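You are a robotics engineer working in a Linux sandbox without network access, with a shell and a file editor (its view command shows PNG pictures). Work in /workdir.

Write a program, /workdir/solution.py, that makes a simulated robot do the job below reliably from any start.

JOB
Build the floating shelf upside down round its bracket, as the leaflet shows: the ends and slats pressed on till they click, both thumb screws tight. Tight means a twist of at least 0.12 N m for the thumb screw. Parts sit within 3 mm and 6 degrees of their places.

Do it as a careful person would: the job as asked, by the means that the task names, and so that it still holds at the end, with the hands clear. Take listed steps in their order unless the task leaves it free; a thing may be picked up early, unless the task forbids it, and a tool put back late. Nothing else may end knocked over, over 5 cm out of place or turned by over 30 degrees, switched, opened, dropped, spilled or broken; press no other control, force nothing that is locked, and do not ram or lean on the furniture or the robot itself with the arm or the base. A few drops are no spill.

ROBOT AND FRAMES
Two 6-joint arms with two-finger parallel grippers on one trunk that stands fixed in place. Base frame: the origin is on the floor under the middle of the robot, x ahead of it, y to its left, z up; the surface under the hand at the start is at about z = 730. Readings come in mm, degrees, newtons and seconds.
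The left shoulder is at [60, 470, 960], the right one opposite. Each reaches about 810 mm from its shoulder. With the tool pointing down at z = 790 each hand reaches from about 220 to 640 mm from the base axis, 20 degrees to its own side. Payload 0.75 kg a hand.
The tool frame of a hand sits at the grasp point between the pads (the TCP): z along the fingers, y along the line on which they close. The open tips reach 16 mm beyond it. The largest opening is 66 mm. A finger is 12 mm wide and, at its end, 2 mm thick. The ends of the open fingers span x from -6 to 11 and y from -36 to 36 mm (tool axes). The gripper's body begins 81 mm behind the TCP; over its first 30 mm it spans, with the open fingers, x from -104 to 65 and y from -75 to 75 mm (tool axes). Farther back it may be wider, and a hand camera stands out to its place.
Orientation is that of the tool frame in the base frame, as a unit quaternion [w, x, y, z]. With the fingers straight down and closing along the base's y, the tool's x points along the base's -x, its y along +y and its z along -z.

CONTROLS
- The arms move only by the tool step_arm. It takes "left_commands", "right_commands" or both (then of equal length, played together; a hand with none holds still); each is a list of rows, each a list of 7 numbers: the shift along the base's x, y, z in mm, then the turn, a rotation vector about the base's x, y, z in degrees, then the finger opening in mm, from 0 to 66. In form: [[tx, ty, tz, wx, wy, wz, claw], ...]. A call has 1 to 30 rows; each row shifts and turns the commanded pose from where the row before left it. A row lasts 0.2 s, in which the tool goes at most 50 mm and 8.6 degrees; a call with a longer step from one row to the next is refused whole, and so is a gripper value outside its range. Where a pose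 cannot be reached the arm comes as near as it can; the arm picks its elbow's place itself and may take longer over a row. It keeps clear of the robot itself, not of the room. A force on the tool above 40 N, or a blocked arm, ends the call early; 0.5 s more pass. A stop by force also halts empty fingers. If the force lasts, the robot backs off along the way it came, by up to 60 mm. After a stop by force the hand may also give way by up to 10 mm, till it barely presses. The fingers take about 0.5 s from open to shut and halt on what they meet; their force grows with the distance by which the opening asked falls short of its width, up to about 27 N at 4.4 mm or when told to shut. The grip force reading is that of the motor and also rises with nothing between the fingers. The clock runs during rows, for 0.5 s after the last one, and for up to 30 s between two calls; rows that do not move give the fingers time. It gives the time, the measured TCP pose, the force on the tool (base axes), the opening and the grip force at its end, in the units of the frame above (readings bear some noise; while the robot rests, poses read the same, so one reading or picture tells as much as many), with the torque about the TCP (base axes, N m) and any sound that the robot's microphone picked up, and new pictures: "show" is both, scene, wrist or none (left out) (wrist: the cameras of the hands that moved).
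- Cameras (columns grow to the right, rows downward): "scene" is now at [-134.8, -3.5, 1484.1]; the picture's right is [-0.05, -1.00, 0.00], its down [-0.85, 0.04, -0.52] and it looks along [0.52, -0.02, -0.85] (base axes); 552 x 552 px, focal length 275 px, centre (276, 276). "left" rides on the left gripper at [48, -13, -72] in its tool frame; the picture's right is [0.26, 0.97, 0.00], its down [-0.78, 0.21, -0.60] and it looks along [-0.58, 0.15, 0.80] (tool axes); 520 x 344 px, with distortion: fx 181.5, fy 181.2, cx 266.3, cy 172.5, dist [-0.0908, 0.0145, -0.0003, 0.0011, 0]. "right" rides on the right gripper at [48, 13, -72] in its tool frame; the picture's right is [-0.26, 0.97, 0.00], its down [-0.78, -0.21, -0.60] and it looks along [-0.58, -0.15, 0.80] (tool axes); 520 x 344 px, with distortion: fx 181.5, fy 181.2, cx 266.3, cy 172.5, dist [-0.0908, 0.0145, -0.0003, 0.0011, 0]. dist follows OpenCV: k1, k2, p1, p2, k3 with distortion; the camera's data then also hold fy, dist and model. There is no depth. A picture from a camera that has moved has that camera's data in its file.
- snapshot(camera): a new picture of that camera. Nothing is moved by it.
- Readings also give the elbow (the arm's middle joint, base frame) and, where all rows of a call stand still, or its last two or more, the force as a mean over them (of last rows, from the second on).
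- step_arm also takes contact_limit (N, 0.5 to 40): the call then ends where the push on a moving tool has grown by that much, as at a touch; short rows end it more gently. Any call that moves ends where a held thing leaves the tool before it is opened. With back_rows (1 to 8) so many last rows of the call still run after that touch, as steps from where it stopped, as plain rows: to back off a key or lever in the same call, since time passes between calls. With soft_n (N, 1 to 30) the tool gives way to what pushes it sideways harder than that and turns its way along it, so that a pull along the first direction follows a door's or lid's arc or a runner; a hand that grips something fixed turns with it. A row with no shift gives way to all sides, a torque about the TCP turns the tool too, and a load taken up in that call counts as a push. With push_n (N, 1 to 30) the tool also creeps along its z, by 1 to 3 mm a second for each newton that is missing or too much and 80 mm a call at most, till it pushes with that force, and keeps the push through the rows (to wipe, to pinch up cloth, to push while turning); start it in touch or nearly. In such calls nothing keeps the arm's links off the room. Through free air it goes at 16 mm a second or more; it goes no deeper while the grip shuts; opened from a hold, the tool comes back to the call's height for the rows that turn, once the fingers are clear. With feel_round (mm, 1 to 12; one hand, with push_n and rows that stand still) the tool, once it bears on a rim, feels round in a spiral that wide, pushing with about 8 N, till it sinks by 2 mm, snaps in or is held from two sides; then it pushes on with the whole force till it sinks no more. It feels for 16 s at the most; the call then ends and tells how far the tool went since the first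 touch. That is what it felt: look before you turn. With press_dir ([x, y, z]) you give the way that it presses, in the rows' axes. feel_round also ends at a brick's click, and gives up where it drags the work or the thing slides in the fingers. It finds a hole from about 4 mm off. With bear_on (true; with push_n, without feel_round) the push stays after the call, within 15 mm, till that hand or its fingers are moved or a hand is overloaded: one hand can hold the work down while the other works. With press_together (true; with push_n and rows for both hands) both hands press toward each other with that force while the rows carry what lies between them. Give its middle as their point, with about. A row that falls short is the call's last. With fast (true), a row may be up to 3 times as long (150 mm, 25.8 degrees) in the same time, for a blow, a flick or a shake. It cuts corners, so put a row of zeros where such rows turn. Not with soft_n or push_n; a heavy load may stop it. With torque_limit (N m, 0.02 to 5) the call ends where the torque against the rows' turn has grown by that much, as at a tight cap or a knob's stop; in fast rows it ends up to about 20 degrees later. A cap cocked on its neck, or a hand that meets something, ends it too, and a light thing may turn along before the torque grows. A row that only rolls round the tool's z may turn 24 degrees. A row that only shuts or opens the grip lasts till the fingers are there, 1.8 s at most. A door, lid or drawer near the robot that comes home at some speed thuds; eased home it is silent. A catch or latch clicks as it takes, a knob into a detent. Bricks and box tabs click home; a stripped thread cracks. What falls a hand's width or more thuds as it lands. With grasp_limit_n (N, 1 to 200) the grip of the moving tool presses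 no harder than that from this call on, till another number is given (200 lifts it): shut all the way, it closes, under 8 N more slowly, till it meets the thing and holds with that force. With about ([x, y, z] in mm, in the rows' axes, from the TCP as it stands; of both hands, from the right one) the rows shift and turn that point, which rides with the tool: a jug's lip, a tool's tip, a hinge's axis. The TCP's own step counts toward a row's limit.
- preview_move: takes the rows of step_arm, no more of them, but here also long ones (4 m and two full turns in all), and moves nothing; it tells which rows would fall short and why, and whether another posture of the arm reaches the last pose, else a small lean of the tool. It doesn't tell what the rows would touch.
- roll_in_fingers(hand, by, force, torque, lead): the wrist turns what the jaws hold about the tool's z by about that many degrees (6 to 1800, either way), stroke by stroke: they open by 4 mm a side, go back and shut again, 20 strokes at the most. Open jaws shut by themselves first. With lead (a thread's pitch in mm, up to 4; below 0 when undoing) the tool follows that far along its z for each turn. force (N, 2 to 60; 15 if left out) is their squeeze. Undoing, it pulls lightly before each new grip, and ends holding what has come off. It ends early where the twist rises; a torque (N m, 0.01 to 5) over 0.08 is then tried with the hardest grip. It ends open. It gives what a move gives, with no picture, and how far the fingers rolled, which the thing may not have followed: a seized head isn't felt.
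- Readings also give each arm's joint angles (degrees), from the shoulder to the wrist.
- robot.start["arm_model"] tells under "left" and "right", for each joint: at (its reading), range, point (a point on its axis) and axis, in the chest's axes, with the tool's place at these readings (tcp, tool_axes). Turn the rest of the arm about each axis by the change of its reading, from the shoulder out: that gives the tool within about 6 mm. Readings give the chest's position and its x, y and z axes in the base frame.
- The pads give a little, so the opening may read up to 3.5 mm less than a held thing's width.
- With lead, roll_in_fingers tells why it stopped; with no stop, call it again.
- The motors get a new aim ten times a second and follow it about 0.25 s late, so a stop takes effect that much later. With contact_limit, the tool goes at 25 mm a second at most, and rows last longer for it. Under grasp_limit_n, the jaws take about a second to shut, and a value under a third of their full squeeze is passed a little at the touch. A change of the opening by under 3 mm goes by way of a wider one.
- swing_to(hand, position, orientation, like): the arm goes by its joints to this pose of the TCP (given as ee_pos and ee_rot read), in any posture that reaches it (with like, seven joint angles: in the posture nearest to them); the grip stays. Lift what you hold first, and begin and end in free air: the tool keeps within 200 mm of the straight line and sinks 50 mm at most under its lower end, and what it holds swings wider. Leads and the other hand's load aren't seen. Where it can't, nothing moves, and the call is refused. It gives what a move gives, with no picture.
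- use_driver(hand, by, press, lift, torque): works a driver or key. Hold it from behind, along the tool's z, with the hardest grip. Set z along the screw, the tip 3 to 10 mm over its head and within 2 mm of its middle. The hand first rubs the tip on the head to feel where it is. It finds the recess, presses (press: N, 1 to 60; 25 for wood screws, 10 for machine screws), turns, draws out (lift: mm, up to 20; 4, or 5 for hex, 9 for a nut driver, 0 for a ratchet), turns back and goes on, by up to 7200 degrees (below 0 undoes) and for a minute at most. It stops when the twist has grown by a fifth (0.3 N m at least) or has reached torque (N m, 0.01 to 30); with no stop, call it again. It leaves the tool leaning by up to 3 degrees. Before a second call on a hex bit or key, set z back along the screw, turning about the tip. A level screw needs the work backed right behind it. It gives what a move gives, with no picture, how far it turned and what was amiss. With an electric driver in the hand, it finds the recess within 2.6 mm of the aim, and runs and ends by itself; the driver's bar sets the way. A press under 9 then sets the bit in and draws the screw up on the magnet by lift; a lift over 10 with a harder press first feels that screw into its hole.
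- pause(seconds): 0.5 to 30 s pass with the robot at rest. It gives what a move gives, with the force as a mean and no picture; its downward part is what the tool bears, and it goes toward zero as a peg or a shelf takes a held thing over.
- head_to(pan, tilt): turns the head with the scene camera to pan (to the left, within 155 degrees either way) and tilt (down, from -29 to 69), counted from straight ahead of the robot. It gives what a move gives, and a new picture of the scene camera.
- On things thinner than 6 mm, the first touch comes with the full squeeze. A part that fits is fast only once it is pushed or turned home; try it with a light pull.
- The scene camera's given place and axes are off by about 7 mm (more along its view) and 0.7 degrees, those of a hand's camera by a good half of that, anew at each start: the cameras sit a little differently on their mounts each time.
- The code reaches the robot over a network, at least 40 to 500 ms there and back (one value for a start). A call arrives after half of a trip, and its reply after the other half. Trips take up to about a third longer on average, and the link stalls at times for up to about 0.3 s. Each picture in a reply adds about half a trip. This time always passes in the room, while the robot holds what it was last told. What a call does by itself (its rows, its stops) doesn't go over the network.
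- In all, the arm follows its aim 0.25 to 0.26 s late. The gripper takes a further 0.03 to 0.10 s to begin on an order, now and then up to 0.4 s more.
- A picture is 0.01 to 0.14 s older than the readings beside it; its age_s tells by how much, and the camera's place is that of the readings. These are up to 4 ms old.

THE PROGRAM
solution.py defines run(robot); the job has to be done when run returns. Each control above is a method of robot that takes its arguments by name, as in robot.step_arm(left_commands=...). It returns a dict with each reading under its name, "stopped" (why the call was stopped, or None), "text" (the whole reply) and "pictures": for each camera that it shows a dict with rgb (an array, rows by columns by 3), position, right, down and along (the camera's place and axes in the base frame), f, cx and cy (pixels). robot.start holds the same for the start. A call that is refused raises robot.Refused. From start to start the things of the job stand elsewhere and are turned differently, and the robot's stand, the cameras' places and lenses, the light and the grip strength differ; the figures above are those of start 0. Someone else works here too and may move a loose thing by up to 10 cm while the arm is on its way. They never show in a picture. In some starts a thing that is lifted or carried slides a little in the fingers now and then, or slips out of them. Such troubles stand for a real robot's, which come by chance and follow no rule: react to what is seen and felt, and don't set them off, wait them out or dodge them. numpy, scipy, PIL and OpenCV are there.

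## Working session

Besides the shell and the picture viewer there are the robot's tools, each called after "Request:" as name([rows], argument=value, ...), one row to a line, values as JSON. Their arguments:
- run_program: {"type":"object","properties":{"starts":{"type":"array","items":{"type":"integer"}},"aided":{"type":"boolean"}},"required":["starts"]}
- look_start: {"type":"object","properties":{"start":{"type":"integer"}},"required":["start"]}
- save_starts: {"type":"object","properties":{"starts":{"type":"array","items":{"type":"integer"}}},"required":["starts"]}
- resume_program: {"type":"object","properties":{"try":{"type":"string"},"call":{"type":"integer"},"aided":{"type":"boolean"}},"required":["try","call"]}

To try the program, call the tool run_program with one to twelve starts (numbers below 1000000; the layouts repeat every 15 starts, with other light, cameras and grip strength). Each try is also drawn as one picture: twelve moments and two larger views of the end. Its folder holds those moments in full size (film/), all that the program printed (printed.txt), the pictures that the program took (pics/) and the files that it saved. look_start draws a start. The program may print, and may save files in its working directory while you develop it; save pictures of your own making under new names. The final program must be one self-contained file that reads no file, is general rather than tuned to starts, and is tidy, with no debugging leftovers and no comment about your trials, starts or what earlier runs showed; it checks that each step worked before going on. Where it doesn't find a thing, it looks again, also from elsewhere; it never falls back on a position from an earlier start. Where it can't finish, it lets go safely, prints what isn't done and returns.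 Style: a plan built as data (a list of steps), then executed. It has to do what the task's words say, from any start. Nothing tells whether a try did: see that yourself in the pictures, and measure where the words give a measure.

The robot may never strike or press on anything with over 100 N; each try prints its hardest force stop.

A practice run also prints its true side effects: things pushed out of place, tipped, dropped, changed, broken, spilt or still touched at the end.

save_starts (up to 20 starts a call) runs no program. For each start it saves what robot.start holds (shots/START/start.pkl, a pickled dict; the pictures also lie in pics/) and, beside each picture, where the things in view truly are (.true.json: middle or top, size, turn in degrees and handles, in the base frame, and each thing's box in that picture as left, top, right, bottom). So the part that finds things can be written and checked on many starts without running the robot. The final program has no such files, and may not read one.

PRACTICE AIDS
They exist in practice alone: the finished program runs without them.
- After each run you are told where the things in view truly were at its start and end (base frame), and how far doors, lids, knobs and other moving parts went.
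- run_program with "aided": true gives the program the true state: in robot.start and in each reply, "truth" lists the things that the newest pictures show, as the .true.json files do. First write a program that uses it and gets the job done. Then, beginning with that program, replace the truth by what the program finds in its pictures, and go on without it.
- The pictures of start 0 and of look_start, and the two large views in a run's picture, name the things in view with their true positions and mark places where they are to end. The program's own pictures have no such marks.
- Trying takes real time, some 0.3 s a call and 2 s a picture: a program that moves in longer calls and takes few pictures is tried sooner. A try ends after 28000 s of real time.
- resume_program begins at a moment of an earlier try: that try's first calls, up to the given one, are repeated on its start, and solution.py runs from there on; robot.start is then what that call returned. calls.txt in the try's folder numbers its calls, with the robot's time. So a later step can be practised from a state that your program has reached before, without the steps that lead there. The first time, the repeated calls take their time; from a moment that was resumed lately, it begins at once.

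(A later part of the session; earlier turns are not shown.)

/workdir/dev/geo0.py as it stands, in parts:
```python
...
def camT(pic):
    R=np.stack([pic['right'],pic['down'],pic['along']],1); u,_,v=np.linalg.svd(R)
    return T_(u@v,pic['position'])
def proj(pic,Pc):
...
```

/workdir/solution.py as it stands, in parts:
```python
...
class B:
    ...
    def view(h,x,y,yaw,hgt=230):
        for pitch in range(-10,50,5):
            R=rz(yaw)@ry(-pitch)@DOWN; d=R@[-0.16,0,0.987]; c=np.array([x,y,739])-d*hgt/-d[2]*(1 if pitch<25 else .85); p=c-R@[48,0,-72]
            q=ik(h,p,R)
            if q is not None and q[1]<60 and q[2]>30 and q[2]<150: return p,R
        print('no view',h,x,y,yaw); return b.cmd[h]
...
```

View /workdir/pics/a.png

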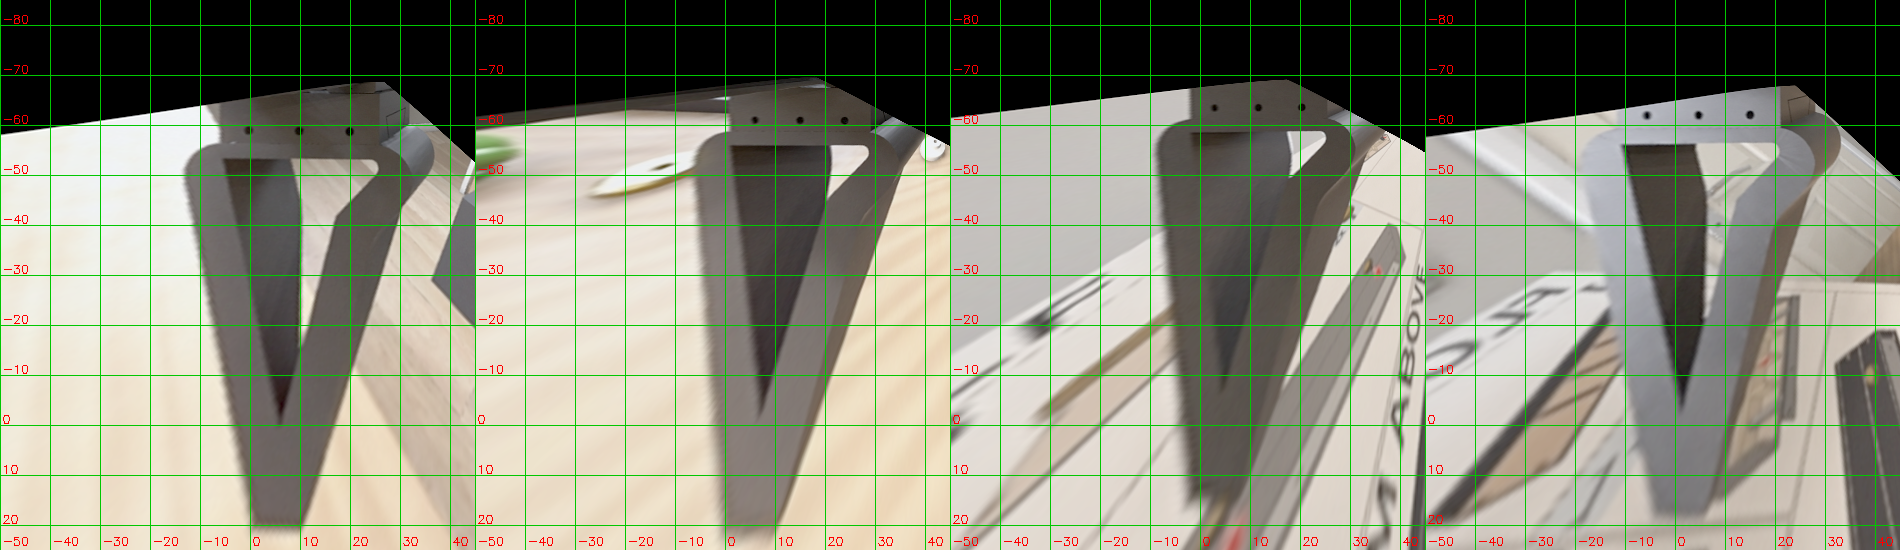

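```bash
mkdir -p /workdir/src; cd /workdir; cat > src/a_math.py <<'EOF'
"""Builds the floating shelf upside down round its bracket.

Lengths are in mm and angles in degrees. A pose is a 4 x 4 matrix. Things are found by
fitting edge models to the pictures, and the same fits correct the arms' readings.
"""
import itertools

import cv2
import numpy as np
from scipy.spatial import ConvexHull
from scipy.spatial.transform import Rotation

# ---------------------------------------------------------------- poses

X, Y, Z = np.eye(3)


def pose(rotation=None, place=(0, 0, 0)):
    result = np.eye(4)
    result[:3, 3] = place
    if rotation is not None:
        result[:3, :3] = rotation
    return result


def shift(x=0.0, y=0.0, z=0.0):
    return pose(None, (x, y, z))


def rotation_of(vector):
    """The rotation matrix of a rotation vector."""
    x, y, z = np.radians(vector)
    angle = np.sqrt(x * x + y * y + z * z) + 1e-12
    k = np.array([[0, -z, y], [z, 0, -x], [-y, x, 0]]) / angle
    return np.eye(3) + np.sin(angle) * k + (1 - np.cos(angle)) * k @ k


def vector_of(matrix):
    return Rotation.from_matrix(matrix[:3, :3]).as_rotvec(degrees=True)


def turn(axis, angle):
    return pose(rotation_of(axis * angle))


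def inverse(a):
    return pose(a[:3, :3].T, -a[:3, :3].T @ a[:3, 3])


def carry(a, points):
    return np.asarray(points, float) @ a[:3, :3].T + a[:3, 3]


def twist(step):
    return pose(rotation_of(step[3:]), step[:3])


def gap(a, b):
    """The shift and turn, in a's own axes, that lead from pose a to pose b."""
    step = inverse(a) @ b
    return np.r_[step[:3, 3], vector_of(step)]


def moved(a, step):
    """Pose a shifted along the base's axes."""
    return pose(None, step) @ a


def norm(v):
    return np.linalg.norm(v, axis=-1)


def unit(v):
    return v / (norm(v)[..., None] + 1e-12)


def heading(a):
    return np.degrees(np.arctan2(a[1, 0], a[0, 0]))


class Link:
    """A pose that a fit may change. A chain of links places a thing or a camera."""

    def __init__(self, value):
        self.value = np.array(value, float)


def end_of(chain):
    result = np.eye(4)
    for link in chain:
        result = result @ link.value
    return result


EOF
cat > src/b_shapes.py <<'EOF'
# ---------------------------------------------------------------- shapes

EDGE_STEP = 2.0


def corners(box):
    return np.array(list(itertools.product(box[0:2], box[2:4], box[4:6])), float)


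def ring(x, y, z, radius, count=16):
    angles = np.arange(count) * 2 * np.pi / count
    return np.c_[x + radius * np.cos(angles), y + radius * np.sin(angles), np.full(count, z)]


def outline(points):
    return list(zip(points, np.roll(points, -1, 0)))


def carve(boxes, cuts):
    """The edges and the filled cells of a union of boxes less some other boxes."""
    every = np.array(list(boxes) + list(cuts), float)
    ticks = [np.unique(every[:, 2 * k:2 * k + 2]) for k in range(3)]
    middles = np.stack(np.meshgrid(*[(t[1:] + t[:-1]) / 2 for t in ticks], indexing="ij"), -1)
    inside = [((middles > box[::2]) & (middles < box[1::2])).all(-1) for box in every]
    filled = np.any(inside[:len(boxes)], 0) & ~np.any(inside[len(boxes):], 0)
    edges = []
    for k in range(3):
        u, v = [axis for axis in range(3) if axis != k]
        cells = np.pad(np.moveaxis(filled, k, 2), 1).astype(int)
        creased = (cells[1:, 1:] + cells[:-1, 1:] + cells[1:, :-1] + cells[:-1, :-1]) % 2
        changes = np.diff(creased, axis=2)
        for (i, j, first), (_, _, last) in zip(np.argwhere(changes > 0), np.argwhere(changes < 0)):
            ends = np.zeros((2, 3))
            ends[:, u], ends[:, v], ends[:, k] = ticks[u][i], ticks[v][j], ticks[k][[first, last]]
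            edges.append(ends)
    solids, left = [], filled.copy()
    while left.any():
        low = np.argwhere(left)[0]
        high = low + 1
        for k in range(3):
            while high[k] < filled.shape[k]:
                wider = high + np.eye(3, dtype=int)[k]
                if not filled[tuple(map(slice, low, wider))].all():
                    break
                high = wider
        left[tuple(map(slice, low, high))] = False
        solids.append([ticks[k][i] for k in range(3) for i in (low[k], high[k])])
    return edges, solids


class Shape:
    """Edges to look for, and convex solids that hide edges and stand in the way.

    Boxes and cuts are (x0, x1, y0, y1, z0, z1), pins (x, y, radius, z0, z1), holes
    (x, y, z, radius), lines pairs of points and hulls lists of points.
    """

    def __init__(self, boxes=(), cuts=(), pins=(), holes=(), lines=(), hulls=()):
        edges, cells = carve(boxes, cuts) if boxes else ([], [])
        edges += list(lines)
        hulls = [np.array(hull, float) for hull in hulls] + [corners(cell) for cell in cells]
        for x, y, radius, low, high in pins:
            hulls.append(np.r_[ring(x, y, low, radius), ring(x, y, high, radius)])
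            edges += outline(ring(x, y, low, radius)) + outline(ring(x, y, high, radius))
        for hole in holes:
            edges += outline(ring(*hole, 12))
        self.pins, self.edges, self.hulls = pins, np.array(edges, float).reshape(-1, 2, 3), hulls
        self.points, self.steps = self.sample(self.edges)
        self.corners = np.concatenate(hulls)
        self.low, self.high = self.corners.min(0), self.corners.max(0)
        faces = [np.unique(ConvexHull(hull).equations.round(6), axis=0) for hull in hulls]
        most = max(map(len, faces))
        self.planes = np.array([np.resize(face, (most, 4)) for face in faces], np.float32)

    @staticmethod
    def sample(edges):
        spans = edges[:, 1] - edges[:, 0]
        counts = np.maximum(1, np.round(norm(spans) / EDGE_STEP)).astype(int)
        which = np.repeat(np.arange(len(edges)), counts)
        place = np.arange(counts.sum()) - np.repeat(np.cumsum(counts) - counts, counts) + 0.5
        steps = (spans / counts[:, None])[which]
        return edges[which, 0] + steps * place[:, None], steps

    def marks(self, eye):
        """Points on the edges and on the pins' outlines as seen from eye, with their steps."""
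        if not self.pins:
            return self.points, self.steps
        sides = []
        for x, y, radius, low, high in self.pins:
            away = eye[:2] - (x, y)
            spread = np.arccos(min(1.0, radius / (norm(away) + 1e-9)))
            for angle in np.arctan2(away[1], away[0]) + np.array([spread, -spread]):
                u, v = x + radius * np.cos(angle), y + radius * np.sin(angle)
                sides.append([(u, v, low), (u, v, high)])
        points, steps = self.sample(np.array(sides))
        return np.r_[self.points, points], np.r_[self.steps, steps]

    def hides(self, eye, points, grow=-0.1):
        """Whether the shape lies between the eye and each of the points."""
        rays = points - eye + 1e-9
        first, second = (self.low - 2 - eye) / rays, (self.high + 2 - eye) / rays
        result = (np.minimum(first, second).max(1).clip(0) < np.maximum(first, second).min(1).clip(None, 1))
        if result.any():
            normals = self.planes[..., :3]
            start = normals @ eye.astype(np.float32) + self.planes[..., 3] - grow
            rate = np.tensordot(rays[result].astype(np.float32), normals, (1, 2))
            crossing = -start / np.where(rate == 0, 1e-9, rate)
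            enter = np.where(rate < 0, crossing, 0).max(2).clip(0)
            leave = np.where(rate >= 0, crossing, 1).min(2).clip(None, 1)
            result[result] = (enter < leave).any(1)
        return result

    def clearance(self, points):
        """A lower bound of each point's distance from the shape, below zero inside it."""
        result = np.maximum(self.low - points, points - self.high).max(1)
        near = result < 25
        if near.any():
            heights = np.tensordot(points[near].astype(np.float32), self.planes[..., :3], (1, 2))
            result[near] = (heights + self.planes[..., 3]).max(2).min(1)
        return result


EOF
cat > src/d_vision.py <<'EOF'
# ---------------------------------------------------------------- fitting edge models to pictures

MARK_SPACING = 4.0


class Body:
    """A shape at the end of a chain of links."""

    def __init__(self, shape, chain, grow=-0.1):
        self.shape, self.chain, self.grow = shape, tuple(chain), grow

    @property
    def pose(self):
        return end_of(self.chain)


class View:
    """A picture, the chain of links that places its camera, and the bodies that it may show."""

    def __init__(self, picture, chain, bodies):
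        self.rgb, self.chain, self.bodies = picture["rgb"], tuple(chain), list(bodies)
        self.focal = np.array([picture["f"], picture.get("fy", picture["f"])])
        self.centre = np.array([picture["cx"], picture["cy"]]) - 0.5
        self.dist = np.array(picture.get("dist", np.zeros(5)), float)
        self.size = np.array(self.rgb.shape[1::-1])
        self._slopes = None

    @property
    def pose(self):
        return end_of(self.chain)

    @property
    def slopes(self):
        """Colour gradients along x and y, and the brightness against which they count."""
        if self._slopes is None:
            image = cv2.GaussianBlur(self.rgb.astype(np.float32), (0, 0), 0.6)
            scale = 1 / (cv2.GaussianBlur(image.mean(2), (0, 0), 3) + 40)
            self._slopes = (cv2.Scharr(image, -1, 1, 0) / 32, cv2.Scharr(image, -1, 0, 1) / 32, scale)
        return self._slopes

    def project(self, local):
        """The pixels of points given in the camera's frame."""
        depth = np.maximum(local[..., 2], 1.0)
        x, y = local[..., 0] / depth, local[..., 1] / depth
        k1, k2, p1, p2, k3 = self.dist
        r2 = np.minimum(x * x + y * y, 6)
        gain = 1 + r2 * (k1 + r2 * (k2 + r2 * k3))
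        return np.stack([x * gain + 2 * p1 * x * y + p2 * (r2 + 2 * x * x),
                         y * gain + p1 * (r2 + 2 * y * y) + 2 * p2 * x * y], -1) * self.focal + self.centre

    def pixels(self, points):
        return self.project(carry(inverse(self.pose), points))

    def rays(self, pixels):
        """The directions, in the base frame, in which these pixels look."""
        matrix = np.array([[self.focal[0], 0, self.centre[0]], [0, self.focal[1], self.centre[1]], [0, 0, 1]])
        flat = cv2.undistortPoints(np.array(pixels, float).reshape(-1, 1, 2), matrix, self.dist)[:, 0]
        return unit(np.c_[flat, np.ones(len(flat))]) @ self.pose[:3, :3].T

    def sees(self, points, own=None, border=3):
        """Whether each point is in the picture with no body in front of it."""
        camera = self.pose
        local = carry(inverse(camera), points)
        pixels = self.project(local)
        seen = (local[:, 2] > 12) & (pixels > border).all(1) & (pixels < self.size - 1 - border).all(1)
        for body in self.bodies:
            if seen.any():
                back = inverse(body.pose)
                grow = -0.1 if body is own else body.grow
                seen[seen] = ~body.shape.hides(carry(back, camera[:3, 3]), carry(back, points[seen]), grow)
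        return seen

    def profiles(self, pixels, normals, reach):
        """How strongly an edge runs across each normal, at each pixel's distance along it."""
        along_x, along_y, scale = self.slopes
        offsets = np.arange(-reach, reach + 1, dtype=np.float32)
        line = (pixels[:, None] + normals[:, None] * offsets[:, None]).astype(np.float32)
        tangent = (normals[:, None, ::-1] * (-1, 1)).astype(np.float32)
        grids = [line + tangent * side for side in (-1.5, 0, 1.5)]
        gx = sum(cv2.remap(along_x, grid, None, cv2.INTER_LINEAR) for grid in grids) / 3
        gy = sum(cv2.remap(along_y, grid, None, cv2.INTER_LINEAR) for grid in grids) / 3
        nx, ny = normals[:, None, :1], normals[:, None, 1:]
        across, along = norm(gx * nx + gy * ny), norm(gy * nx - gx * ny)
        return np.maximum(across - 0.7 * along, 0), cv2.remap(scale, line, None, cv2.INTER_LINEAR)


class Marks:
    """The points on a body's edges that a view should show, and the edges found near them."""

    def __init__(self, view, body, reach, spacing=MARK_SPACING):
        self.view, self.body = view, body
        place, camera = body.pose, view.pose
        points, steps = body.shape.marks(carry(inverse(place), camera[:3, 3]))
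        relative = inverse(camera) @ place
        ends = [view.project(carry(relative, points + steps * side)) for side in (-0.5, 0.5)]
        run = ends[1] - ends[0]
        keep = np.diff(np.floor(np.cumsum(np.minimum(norm(run), spacing)) / spacing + 1e-6), prepend=0) > 0
        keep[keep] = view.sees(carry(place, points[keep]), body)
        self.points, self.count, self.reach = points[keep], int(keep.sum()), reach
        if not self.count:
            return
        self.pixels = view.project(carry(relative, self.points))
        self.normals = unit(run[keep][:, ::-1] * (-1, 1))
        power, scale = view.profiles(self.pixels, self.normals, reach + 1)
        before, middle, after = power[:, :-2], power[:, 1:-1], power[:, 2:]
        peak = (middle > before) & (middle >= after)
        self.offsets = np.arange(-reach, reach + 1) + peak * (after - before) / (
            2 * np.maximum(2 * middle - before - after, 1e-6))
        contrast = (middle * scale[:, 1:-1]) ** 2
        self.strength = peak * contrast / (contrast + 0.045 ** 2)

    def linearise(self, columns):
        """Each mark's shift along its normal so far, and its rate for each free link."""
        camera = self.view.pose
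        world = carry(self.body.pose, self.points)
        local = carry(inverse(camera), world)
        here = self.view.project(local)
        slope = np.stack([((self.view.project(local + 0.01 * axis) - here) * self.normals).sum(1)
                          for axis in (X, Y, Z)], 1) * 100 @ camera[:3, :3].T
        rates = np.zeros((self.count, 6 * len(columns)))
        for chain, sign in ((self.body.chain, 1), (self.view.chain, -1)):
            frame = np.eye(4)
            for link in chain:
                frame = frame @ link.value
                if link in columns:
                    pull = slope @ frame[:3, :3]
                    lever = np.radians(np.cross(carry(inverse(frame), world), pull))
                    rates[:, 6 * columns[link]:6 * columns[link] + 6] += sign * np.c_[pull, lever]
        return ((here - self.pixels) * self.normals).sum(1), rates

    def match(self, position, blur):
        """The miss to the likeliest edge for each mark, and the trust in it."""
        misses = self.offsets - position[:, None]
        weights = self.strength * np.exp(-0.5 * (misses / blur) ** 2)
        rows, best = np.arange(self.count), weights.argmax(1)
        return misses[rows, best], weights[rows, best] / (weights.sum(1) + 0.3)


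def gather(views, bodies, reach, spacing=MARK_SPACING):
    found = [Marks(view, body, reach, spacing) for view in views for body in view.bodies
             if bodies is None or body in bodies]
    return [marks for marks in found if marks.count]


def agreement(views, body):
    """The share of a body's visible edge marks that lie on edges, and their number."""
    found = gather(views, [body], 2)
    count = sum(marks.count for marks in found)
    hits = sum((marks.strength * np.exp(-0.5 * (marks.offsets / 0.9) ** 4)).max(1).sum() for marks in found)
    return hits / max(count, 1), count


def seek(views, bodies, spreads, rounds=7, tries=1200):
    """Moves the links of spreads (link: six standard deviations) to where the edges fit best."""
    columns = {link: k for k, link in enumerate(spreads)}
    sigma = np.concatenate([np.array(s, float) for s in spreads.values()])
    free = sigma > 0
    found = gather(views, bodies, 1, 6)
    if not found:
        return
    rates = np.concatenate([marks.linearise(columns)[1] for marks in found])[:, free] * sigma[free]
    reach = int(np.clip(3 * np.percentile(norm(rates), 80), 4, 45))
    peaks = np.zeros((len(rates), 4 * reach + 5), np.float32)
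    row = 0
    for marks in gather(views, bodies, reach, 6):
        cells = np.round(2 * (marks.offsets + reach + 1)).astype(int)
        np.add.at(peaks, (row + np.arange(marks.count)[:, None], cells), marks.strength)
        row += marks.count
    keep = np.unique(np.linspace(0, len(rates) - 1, 500).astype(int))
    rates, peaks = rates[keep].astype(np.float32), peaks[keep]
    starts = np.arange(len(peaks)) * peaks.shape[1]
    random = np.random.default_rng(0)
    guesses = np.r_[np.zeros((1, free.sum())), random.normal(size=(3 * tries, free.sum())) * 1.2]
    for blur in np.geomspace(max(reach / 9, 1.0), 0.7, rounds):
        kernel = cv2.getGaussianKernel(2 * int(6 * blur) + 1, 2 * blur).astype(np.float32)
        field = cv2.filter2D(peaks, -1, kernel.T / kernel.max(), borderType=cv2.BORDER_CONSTANT)
        field = field / (1 + 0.5 * field)
        field -= 0.6 * cv2.blur(field, (int(16 * blur) | 1, 1))
        cells = (2 * (guesses.astype(np.float32) @ rates.T + reach + 1) + 0.5).astype(int)
        scores = field.ravel()[cells.clip(0, peaks.shape[1] - 1) + starts].mean(1) - 0.002 * (guesses ** 2).sum(1)
        elite = guesses[np.argsort(-scores)[:tries // 20]]
        spread = np.linalg.inv(rates.T @ rates / (len(rates) * (0.6 * blur) ** 2) + 4 * np.eye(free.sum()))
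        steps = random.normal(size=(tries, free.sum())) @ np.linalg.cholesky(spread).T
        guesses = np.r_[elite, elite[(random.random(tries) ** 2 * len(elite)).astype(int)] + steps]
    step = np.zeros(len(sigma))
    step[free] = elite[0] * sigma[free]
    for link, k in columns.items():
        link.value = link.value @ twist(step[6 * k:6 * k + 6])


def refine(views, bodies, spreads, priors=None, blurs=(2.0, 1.2, 0.8)):
    """Least squares on the edges nearest the marks. Gives each link's remaining deviations."""
    columns = {link: k for k, link in enumerate(spreads)}
    priors = {link: (priors or {}).get(link, link.value) for link in spreads}
    sigma = np.concatenate([np.array(s, float) for s in spreads.values()])
    weight = 1 / np.maximum(sigma, 1e-4) ** 2
    for blur in blurs:
        found = gather(views, bodies, int(2.5 * blur + 1.5))
        for _ in range(3):
            normal = np.diag(weight)
            pull = weight * np.concatenate([gap(link.value, priors[link]) for link in columns]) * (sigma > 0)
            for marks in found:
                position, rates = marks.linearise(columns)
                miss, trust = marks.match(position, blur)
                trust = trust / max(blur, 0.8) ** 2
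                normal += rates.T @ (rates * trust[:, None])
                pull += rates.T @ (miss * trust)
            step = np.linalg.solve(normal, pull)
            for link, k in columns.items():
                link.value = link.value @ twist(step[6 * k:6 * k + 6])
    deviations = np.sqrt(np.diag(np.linalg.inv(normal)))
    return {link: deviations[6 * k:6 * k + 6] for link, k in columns.items()}


def fit(views, bodies, spreads):
    priors = {link: link.value for link in spreads}
    seek(views, bodies, spreads)
    return refine(views, bodies, spreads, priors, (1.3, 0.8))


EOF
cat > src/c_parts.py <<'EOF'
RIB = Shape([(-48, 48, -6, 6, 0, 37)], [(-6.5, 6.5, -7, 7, 21, 38)])
SPAR = Shape([(-150, 150, -6, 6, 0, 32)], [(x - 6.5, x + 6.5, -7, 7, -1, 16) for x in (-60, 0, 60)])
END = Shape([(-55.5, 55.5, -7, 7, 0, 32)])
PANEL = Shape([(-60, 60, -170, 170, 0, 10), (52, 60, -170, 170, 10, 48)],
              [(-52.5, 44.5, y - 6.5, y + 6.5, 5, 11) for y in (-60, 0, 60)])
SLAT = Shape([(-170, 170, -27.5, 27.5, 0, 6)])
BOARD = Shape([(-175, 175, -400, 400, -9, 0)])
EOF
cat > dev/lib.py <<'EOF'
import glob,pickle,sys,time,os
for _f in sorted(glob.glob('/workdir/src/*.py')): exec(compile(open(_f).read(),_f,'exec'))
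np.set_printoptions(precision=2,suppress=True,linewidth=190)
def camT(pic):
    u,_,v=np.linalg.svd(np.stack([pic['right'],pic['down'],pic['along']],1)); return pose(u@v,pic['position'])
def readT(st,h):
    q=st[h+'_ee_rot']; return pose(Rotation.from_quat([*q[1:],q[0]]).as_matrix(),st[h+'_ee_pos'])
def draw(view,bodies=None,s=1.2,rot=True,text='',gamma=1):
    im=cv2.resize(np.ascontiguousarray(view.rgb[...,::-1]),None,fx=s,fy=s,interpolation=cv2.INTER_CUBIC)
    if gamma!=1: im=(255*(im/255.)**gamma).astype(np.uint8)
    for m in gather([view],bodies,2,3 if s>1.5 else 4):
        hit=(m.strength*np.exp(-.5*(m.offsets/.9)**4)).max(1)
        for p,h in zip(m.pixels,hit): cv2.circle(im,tuple(np.int32(((p+.5)*s-.5)*16)),12,(0,255,0) if h>.3 else (255,0,255),-1,cv2.LINE_AA,4)
    if rot and view.rgb.shape[0]!=view.rgb.shape[1]: im=np.ascontiguousarray(im[::-1,::-1])
    cv2.putText(im,str(text),(4,14),0,.5,(0,255,255),1)
    return im
def sheet(ims,cols,name='/workdir/pics/a.png'):
    h=max(i.shape[0] for i in ims); w=max(i.shape[1] for i in ims)
    W=np.zeros((h*((len(ims)+cols-1)//cols),w*cols,3),np.uint8)
    for k,i in enumerate(ims): W[k//cols*h:k//cols*h+i.shape[0],k%cols*w:k%cols*w+i.shape[1]]=i
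    cv2.imwrite(name,W)
def survey(s): return [e for e in pickle.load(open(glob.glob(f'/workdir/runs/00[67]_start{s}/log.pkl')[0],'rb')) if 'pic' in e]
def truths(L):
    th={}
    for e in L:
        for x in e['truth'] or []: th[(x['name'],tuple(x['centre']))]=x
    return list(th.values())
EOF
cat > dev/fing1.py <<'EOF'
exec(open('/workdir/dev/lib.py').read())
# triangulate hand-labelled finger points (pixels in the 1.25x montage)
L=[e for e in pickle.load(open('runs/005_start1/log.pkl','rb')) if 'pic' in e]
def ray(i,px,side):
    e=L[i]; h=e['cam']; M=inverse(readT(e['state'],h))@camT(e['pic']); v=View(e['pic'],[Link(M)],[])
    d=v.rays([np.array(px)/1.25-.5])[0]; o=M[:3,3].copy(); o[1]-=side*e['state'][h+'_gripper_width']/2
    return o*[1,side,1],d*[1,side,1]
def tri(rs):
    A=sum(np.eye(3)-np.outer(d,d) for o,d in rs); b=sum((np.eye(3)-np.outer(d,d))@o for o,d in rs); p=np.linalg.solve(A,b)
    return p,np.array([norm(np.cross(p-o,d)) for o,d in rs])
P={'tipB':[(0,(259,183),-1),(0,(402,147),1),(2,(303,172),-1),(2,(352,158),1),(4,(327,165),-1)],
'bulge outer top R':[(2,(505,164),1),(4,(430,181),1)],
'bulge outer base':[(2,(566,257),1),(4,(475,273),1),(0,(36,331),-1),(2,(107,323),-1),(4,(154,317),-1)],
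'bulge inner base':[(2,(421,282),1),(4,(335,291),1),(0,(98,325),-1),(2,(185,315),-1),(4,(252,306),-1)],
'block outer':[(4,(529,372),1),(2,(53,402),-1),(4,(113,398),-1)],
'concave':[(0,(133,254),-1),(2,(196,236),-1),(4,(236,226),-1),(0,(556,157),1),(2,(452,176),1),(4,(399,187),1)],
'back base':[(0,(232,380),-1),(2,(297,378),-1)],
}
for k,v in P.items(): print(k,*tri([ray(*a) for a in v]))
EOF
python3 dev/fing1.py
```

```text
tipB [ 9.68  0.1  20.63] [0.33 0.13 0.71 0.51 0.08]
bulge outer top R [ 30.48  22.63 -43.07] [0.13 0.13]
bulge outer base [ 23.51  24.38 -54.95] [0.48 0.34 0.8  0.64 0.19]
bulge inner base [ 23.48   6.35 -54.73] [0.22 0.34 0.66 0.94 0.25]
block outer [ 23.25  23.92 -66.36] [0.13 0.19 0.25]
concave [ 21.65  20.31 -30.21] [0.98 0.14 1.13 0.66 0.7  0.6 ]
back base [-23.45   7.02 -49.35] [0.36 0.36]
```

```bash
cd /workdir; cat > dev/fing2.py <<'EOF'
exec(open('/workdir/dev/lib.py').read())
def fpose(side,w): return pose(np.array([[1,0,0],[0,0,side],[0,1,0.]]),(0,side*w/2,0))
blade=[(-2,16,0),(8.5,16,0),(-2,16,2),(8.5,16,2),(-13,-52,0),(-13,-52,14),(19,-42,0),(20.5,-35,20),(5,-52,22),(20,-55,0),(20,-55,22)]
block=corners((-5,22,-81,-58,6,23.5))
tiny=[corners((0,.01,0,.01,5,5.01))]
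OCC=Shape(hulls=[blade,block],pins=[(22,-53,6.5,4,23.5)]); OCC.points=OCC.points[:1]; 
parts={'back':Shape(lines=[((-2,16,0),(-12.4,-48,0))],hulls=tiny),'tip':Shape(lines=[((-2,16,0),(8.5,16,0))],hulls=tiny),
 'front':Shape(lines=[((8.5,16,2),(19.5,-31,18.5))],hulls=tiny),'bulge':Shape(pins=[(22,-53,7,4,23.8)]),'block':Shape(lines=[((22.3,-59,23.8),(22.3,-70,23.8))],hulls=tiny)}
parts['bulge'].points=parts['bulge'].points[(parts['bulge'].points[:,2]>20)]; parts['bulge'].steps=parts['bulge'].steps[:len(parts['bulge'].points)*0+len(parts['bulge'].steps)][-len(parts['bulge'].points):]
OCC=Shape(hulls=[np.array(blade)*.97+.03*np.mean(blade,0),block*.97+.03*block.mean(0)])
links={k:Link(np.eye(4)) for k in parts}
cams=[]
for s in range(15):
    L=survey(s)
    for h in ('left','right'):
        E=[e for e in L if e['cam']==h]; k=[i for i,e in enumerate(E) if e['tag']=='fing'][0]
        M=np.mean([inverse(readT(e['state'],h))@camT(e['pic']) for e in E],0); u,_,v=np.linalg.svd(M[:3,:3]); M=pose(u@v,M[:3,3])
        m=Link(M); vs=[]
        for e in [E[1],E[2]]+E[k-1:k+2]:
            w=e['state'][h+'_gripper_width']; bs=[]
            for side in (-1,1):
                f=Link(fpose(side,w)); bs+=[Body(sh,[f,links[n]]) for n,sh in parts.items()]+[Body(OCC,[f])]
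            vs.append(View(e['pic'],[m],bs))
        cams.append((s,h,m,M,vs))
for s,h,m,M,vs in cams: seek(vs,None,{m:[3,3,3,.3,.3,.3]}); refine(vs,None,{m:[3,3,3,.4,.4,.4]},{m:M},(4,3,2))
allv=[v for c in cams for v in c[4]]
for it in range(2):
    sp={l:[2,2,2,3,3,3] for l in links.values()}; sp[links['tip']]=[0,0,0,0,0,0]; sp[links['back']]=[2,0,0,0,0,3]; sp[links['bulge']]=[2,2,2,1,1,0]
    for c in cams: sp[c[2]]=[3,3,3,.4,.4,.4]
    pri={c[2]:c[3] for c in cams}; pri.update({l:np.eye(4) for l in links.values()})
    refine(allv,None,sp,pri,(3,2,1.2) if it==0 else (1.2,.8))
for n,l in links.items(): print(n,gap(np.eye(4),l.value),carry(l.value,parts[n].edges[0] if n!='bulge' else [(22,-53,4),(22,-53,23.8)]).tolist())
G=np.array([np.r_[m.value[:3,3]-M[:3,3],gap(M,m.value)[3:]] for s,h,m,M,vs in cams]); print(G[::2].mean(0),G[1::2].mean(0),G.std(0))
print('given',np.array([c[3][:3,3] for c in cams[::2]]).mean(0),np.array([c[3][:3,3] for c in cams[::2]]).std(0),'true',np.array([c[2].value[:3,3] for c in cams[::2]]).std(0))
pickle.dump({(c[0],c[1]):c[2].value for c in cams},open('dev/mounts.pkl','wb'))
sheet([draw(cams[i][4][j],rot=False) for i,j in ((0,2),(0,3),(0,4),(7,2),(7,3),(7,4))],3)
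EOF
time python3 dev/fing2.py
```

```text
back [ 1.3  -0.01  0.   -0.    0.   -0.68] [[-0.5099513386694954, 16.017245943624605, 9.328175619595948e-05], [-11.669749946569233, -47.85464846250214, 0.00015421284747765363]]
tip [-0.  0. -0. -0.  0.  0.] [[-2.0000000870960033, 16.00000010957652, -2.122282422896178e-05], [8.499999912903993, 16.00000011529945, -2.1526500053960557e-05]]
front [-0.83  7.01 -2.6  -1.49 -0.46 -0.79] [[7.872618236948574, 22.940796472092096, -0.9492988671392211], [18.087903493763783, -23.758525987786463, 16.857195142355636]]
bulge [0.08 2.28 1.03 0.18 3.01 0.01] [[22.26555179409274, -50.725357734809975, 3.697976209879413], [23.306198336839362, -50.78875607274732, 23.470508557148857]]
block [-2.08 -0.34  0.54  2.25 -2.5   3.54] [[22.840214046813532, -58.78777666967117, 23.06300554493535], [23.528781222128522, -69.75832201187539, 22.64706066911642]]
[ 0.87  3.92  0.47  0.42 -1.44 -0.  ] [ 0.75 -4.36 -0.83  0.23  1.42 -0.  ] [3.19 4.44 3.92 0.35 1.5  0.28]
given [ 48.19 -12.82 -72.58] [0.62 0.58 0.08] true [3.16 1.33 4.26]
real	0m42.985s
user	0m54.043s
sys	0m8.544s
```

View /workdir/pics/a.png

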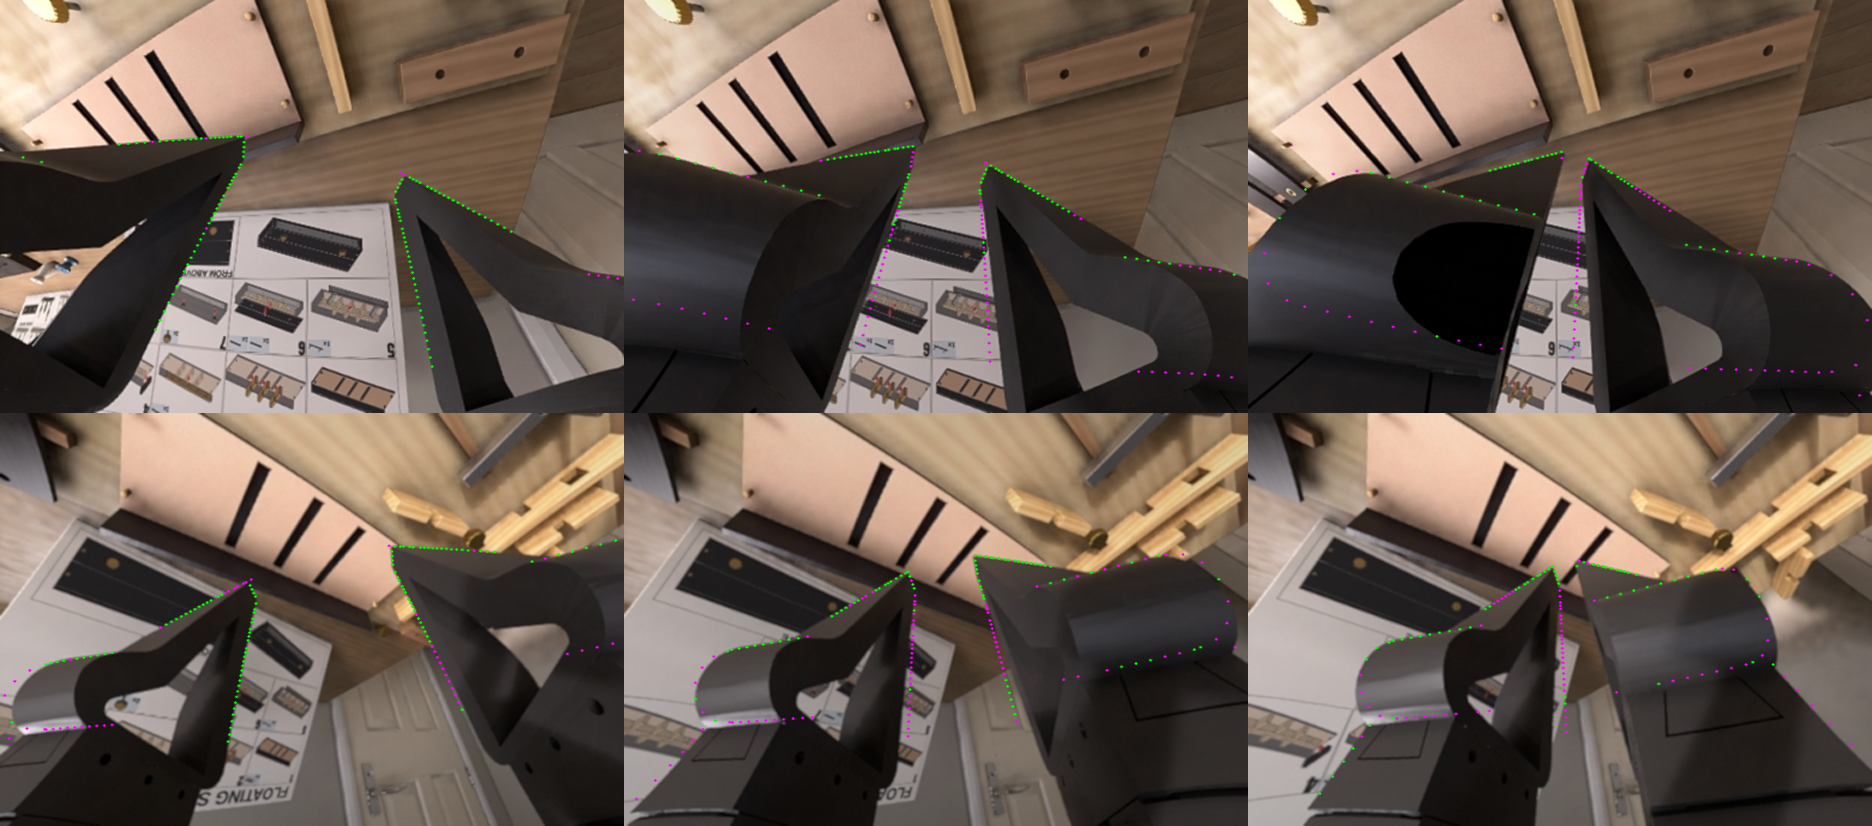

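```bash
cd /workdir; python3 - <<'EOF'
s=open('dev/fing2.py').read()
s=s.replace("blade=[(-2,16,0),(8.5,16,0),(-2,16,2),(8.5,16,2),(-13,-52,0),(-13,-52,14),(19,-42,0),(20.5,-35,20),(5,-52,22),(20,-55,0),(20,-55,22)]",
"blade=[(-4,16,0),(7.5,16,0),(-4,16,1),(7.5,16,1),(-20,-52,6),(-20,-52,14),(15,-42,6),(19,-35,19),(5,-52,22),(20,-55,7),(20,-55,22)]")
s=s.replace("((-2,16,0),(-12.4,-48,0))","((-4.5,16,0),(-20.5,-48,5.5))").replace("((-2,16,0),(8.5,16,0))","((-4.5,16,0),(8,16,0))").replace("((8.5,16,2),(19.5,-31,18.5))","((8,16,1),(19.5,-31,18.5))").replace("(22,-53,7,4,23.8)])","(22,-52,7.5,7,23.8)])")
s=s.replace("for it in range(2):","for it in range(4):\n    if it==2:\n        for s,h,m,M,vs in cams: m.value=M; seek(vs,None,{m:[3,3,3,.3,.3,.3]})").replace("sp[links['back']]=[2,0,0,0,0,3]","sp[links['back']]=[2,0,2,3,0,3]; sp[links['tip']]=[0,0,1,0,2,2]").replace("(3,2,1.2) if it==0","(4,3,2) if it==0")
s=s.replace("[(22,-53,4),(22,-53,23.8)]).tolist()","[(22,-52,7),(22,-52,23.8)]).round(2).tolist()")
open('dev/fing2.py','w').write(s)
EOF
time python3 dev/fing2.py
```

```text
back [ 1.62 -0.02  0.18 -0.67  0.   -5.74] [[-1.25, 16.35, -0.01], [-23.57, -45.66, 6.22]]
tip [ 0.   -0.    0.06  0.01  0.7   2.63] [[-5.23, 15.78, 0.12], [7.26, 16.35, -0.03]]
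front [-0.06  0.85  1.36 -2.83 -2.06 -1.67] [[8.38, 16.64, 1.87], [17.84, -29.73, 22.06]]
bulge [-0.68  0.56 -3.38 -5.32 -1.48  0.01] [[21.08, -50.54, 8.97], [20.64, -48.98, 25.7]]
block [-1.33  0.62  1.94 -0.36 -2.91 -0.57] [[19.14, -58.43, 27.2], [19.03, -69.43, 27.27]]
[0.   0.58 0.93 0.02 0.13 0.03] [ 0.1  -1.21 -1.31 -0.05  0.06 -0.01] [3.67 2.13 4.5  0.27 0.31 0.24]
given [ 48.19 -12.82 -72.58] [0.62 0.58 0.08] true [3.52 1.65 4.39]
real	0m59.413s
user	1m25.397s
sys	0m6.424s
```

View /workdir/pics/a.png

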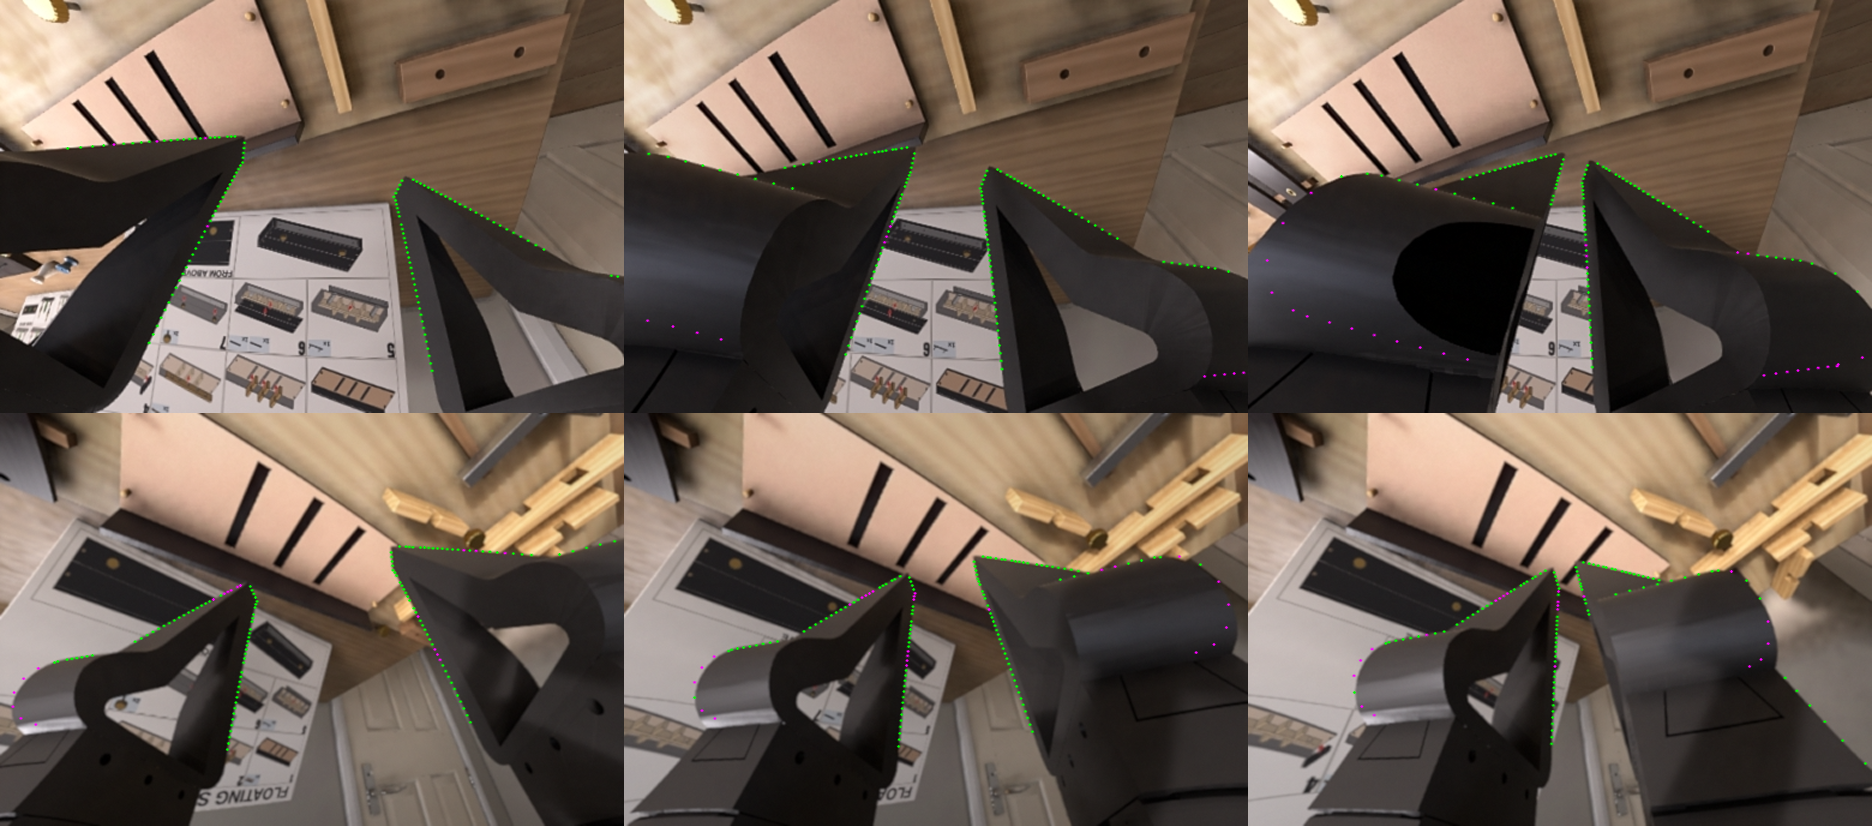

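```bash
cd /workdir; cat >> src/c_parts.py <<'EOF'
# A finger's own axes are the tool's x, the tool's z, and outward from its pad.
FINGER = Shape(
    lines=[((-1.25, 16.35, 0), (-23.57, -45.66, 6.22)), ((-1.25, 16.0, 0.07), (8.3, 16.38, 0)),
           ((8.38, 16.64, 1.87), (17.84, -29.73, 22.06))],
    hulls=[[(-1.2, 16, 0.1), (8.2, 16, 0.1), (-1.2, 16, 1.8), (8.2, 16, 1.8), (-26, -53, 7), (-26, -53, 16),
            (15, -38, 5.5), (20, -42, 26), (-12, -57, 27), (15, -57, 7)],
           np.r_[ring(21, -50, 7, 7.5, 8), ring(21, -50, 26, 7.5, 8)], corners((-16, 19.5, -82, -56, 7, 27))])


def finger_pose(side, opening):
    return pose(np.array([[1, 0, 0], [0, 0, side], [0, 1, 0]]), (0, side * opening / 2, 0))
EOF
cat >> dev/lib.py <<'EOF'
def true_bodies(th):
    B=[]
    for x in th:
        c=x['centre']; n=x['name']; z=x['foot_top_z'][0]; k=None
        if x['tilt']: continue
        if 'rib' in n: k='RIB',shift(c[0],c[1],z)@turn(Z,x['yaw']+90)
        if 'spar' in n: k='SPAR',shift(c[0],c[1],z)@turn(Z,x['yaw'])
        if 'end piece' in n: k='END',shift(c[0],c[1],z)@turn(Z,x['yaw']+90)
        if 'slat' in n: k=('DRILLED' if 'drill' in n and 'DRILLED' in globals() else 'SLAT'),shift(c[0],c[1],z)@turn(Z,x['yaw'])
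        if 'panel' in n: k='PANEL',shift(c[0],c[1],z)@turn(Z,x['yaw']+90)
        if 'board' in n: k='BOARD',shift(c[0],c[1],739)@turn(Z,x['yaw']+90)
        if 'bracket' in n and 'BRACKET' in globals(): k='BRACKET',shift(c[0],c[1],z)@turn(Z,x['yaw']+90)
        if 'screw' in n and 'SCREW' in globals(): k='SCREW',shift(c[0],c[1],z)
        if k: b=Body(globals()[k[0]],[Link(k[1])]); b.name=k[0]; B.append(b)
    return B
MOUNTS=pickle.load(open('/workdir/dev/mounts.pkl','rb'))
def hand_view(e,s,B,mount=None):
    h=e['cam']; t=Link(readT(e['state'],h)); w=e['state'][h+'_gripper_width']
    v=View(e['pic'],[t,mount or Link(MOUNTS[s,h])],B+[Body(FINGER,[t,Link(finger_pose(sd,w))],1.0) for sd in (-1,1)]); v.tool=t; v.read=t.value; v.h=h; v.q=np.delete(e['state'][h+'_joint angles'],2); return v
EOF
cat > dev/geo1.py <<'EOF'
exec(open('/workdir/dev/lib.py').read())
L=[e for e in pickle.load(open('runs/004_start1/log.pkl','rb')) if 'pic' in e and e['cam']!='scene' and e['tag']!='leaf']
B=true_bodies(truths(survey(1)))
V=[hand_view(e,1,B) for e in L]
t0=time.time()
for v in V:
    seek([v],B,{v.tool:[4,4,4,2.5,2.5,2.5]}); fit([v],B,{v.tool:[2,2,2,1,1,1]})
    print(v.h,v.q.round(0),gap(v.read,v.tool.value),np.r_[v.tool.value[:3,3]-v.read[:3,3],vector_of(v.tool.value@inverse(v.read))])
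print(time.time()-t0)
pickle.dump([v.tool.value for v in V],open('dev/p004.pkl','wb'))
sheet([draw(V[i],B,text=i) for i in (0,3,6,11,12,14,15,16,19)],3)
EOF
python3 dev/geo1.py
```

```text
left [ 17.   8. 129.  -0.  44.  17.] [-0.57 -1.99 -1.7   1.06 -0.57 -5.37] [ 0.59 -2.01  1.68 -0.98 -0.6   5.38]
left [ 19.   8. 132.  -2.  40. 100.] [ 1.7  -0.9  -1.56  0.51  1.28 -5.36] [ 0.59 -1.86  1.53 -1.36 -0.38  5.35]
left [10. 29. 97.  0. 53. 10.] [-0.58 -1.09 -1.9   1.13 -0.87 -5.21] [ 0.57 -1.09  1.9  -1.16 -0.86  5.2 ]
left [ 11.  29. 102.   1.  51. -69.] [-0.94  0.39 -1.15 -0.38 -1.64 -5.13] [ 0.6  -0.85  1.13 -1.35 -0.63  5.19]
left [ 11.  28. 103.  -1.  52.  91.] [ 0.61 -1.11 -0.73  0.76  1.05 -5.05] [ 1.01 -0.82  0.67 -0.98 -0.66  5.08]
left [ 8. 37. 84.  0. 59.  9.] [-0.28 -0.75 -2.22  1.1  -1.06 -5.17] [ 0.29 -0.75  2.22 -1.08 -1.07  5.18]
left [ 30.  31.  97.   1.  54. -50.] [-1.9  -0.77 -1.67  0.38 -1.68 -5.14] [-0.34 -2.02  1.67 -1.54  0.03  5.19]
left [ 30.  30.  98.  -1.  54. 111.] [ 1.96  0.01 -0.94  0.35  1.69 -5.17] [-0.33 -1.96  0.88 -1.59 -0.24  5.21]
left [43. 42. 74. -0. 64. 43.] [ 0.93 -1.76 -1.06  1.83  0.43 -4.88] [-0.92 -1.77  1.05 -1.86  0.39  4.87]
left [45. 32. 95. -0. 55. 45.] [ 0.13 -3.34 -0.9   1.59  0.4  -5.42] [-0.1  -3.37  0.82 -1.5   0.26  5.45]
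left [ 49.  32.  96.   1.  54. -31.] [-2.52 -1.86 -1.37  0.97 -1.36 -5.05] [-1.32 -2.84  1.38 -1.38  0.64  5.09]
left [ 36.  34.  88. -12.  46.  43.] [ 0.8  -1.22 -0.88  1.4  -0.   -5.32] [-1.   -1.21  0.65 -2.74  0.    4.78]
left [32. 44. 69.  3. 52. -9.] [-0.63 -0.71 -1.82  0.99 -1.3  -5.04] [-0.33 -0.62  1.93 -2.54  0.46  4.63]
left [39. 45. 69.  1. 41. -2.] [-1.06  0.05 -2.52  0.84 -1.   -5.32] [-0.01  0.09  2.73 -2.89  1.14  4.52]
left [ 28.  45.  70.  16.  60. -64.] [-1.53  0.62 -2.54 -0.09 -1.75 -4.73] [ 0.83 -0.77  2.81 -1.64  0.95  4.67]
right [ 44.  20. 112.   0.  48.  44.] [-0.42 -2.55  0.08  1.49  0.86  1.98] [ 0.41 -2.55 -0.11 -1.48  0.89 -1.97]
right [ 43.  14. 123.   2.  45. -38.] [ 2.96 -0.79 -0.88 -0.52  1.49  1.98] [ 0.3  -3.05  0.89 -1.46  0.76 -1.93]
right [25. 47. 62.  1. 70. 24.] [-1.14 -0.96 -0.28  1.24  1.43  2.15] [ 1.15 -0.96  0.26 -1.24  1.45 -2.13]
right [56. 39. 82.  1. 62. -4.] [ 2.77 -2.81 -0.21 -0.03  1.46  2.17] [ 1.02 -3.81  0.24 -1.32  0.73 -2.13]
right [ 37.  48.  59.   8.  60. -26.] [ 2.98 -0.53  0.23  0.14  0.89  1.86] [-0.96 -2.7  -1.   -0.65  0.76 -1.8 ]
7.497484922409058
```

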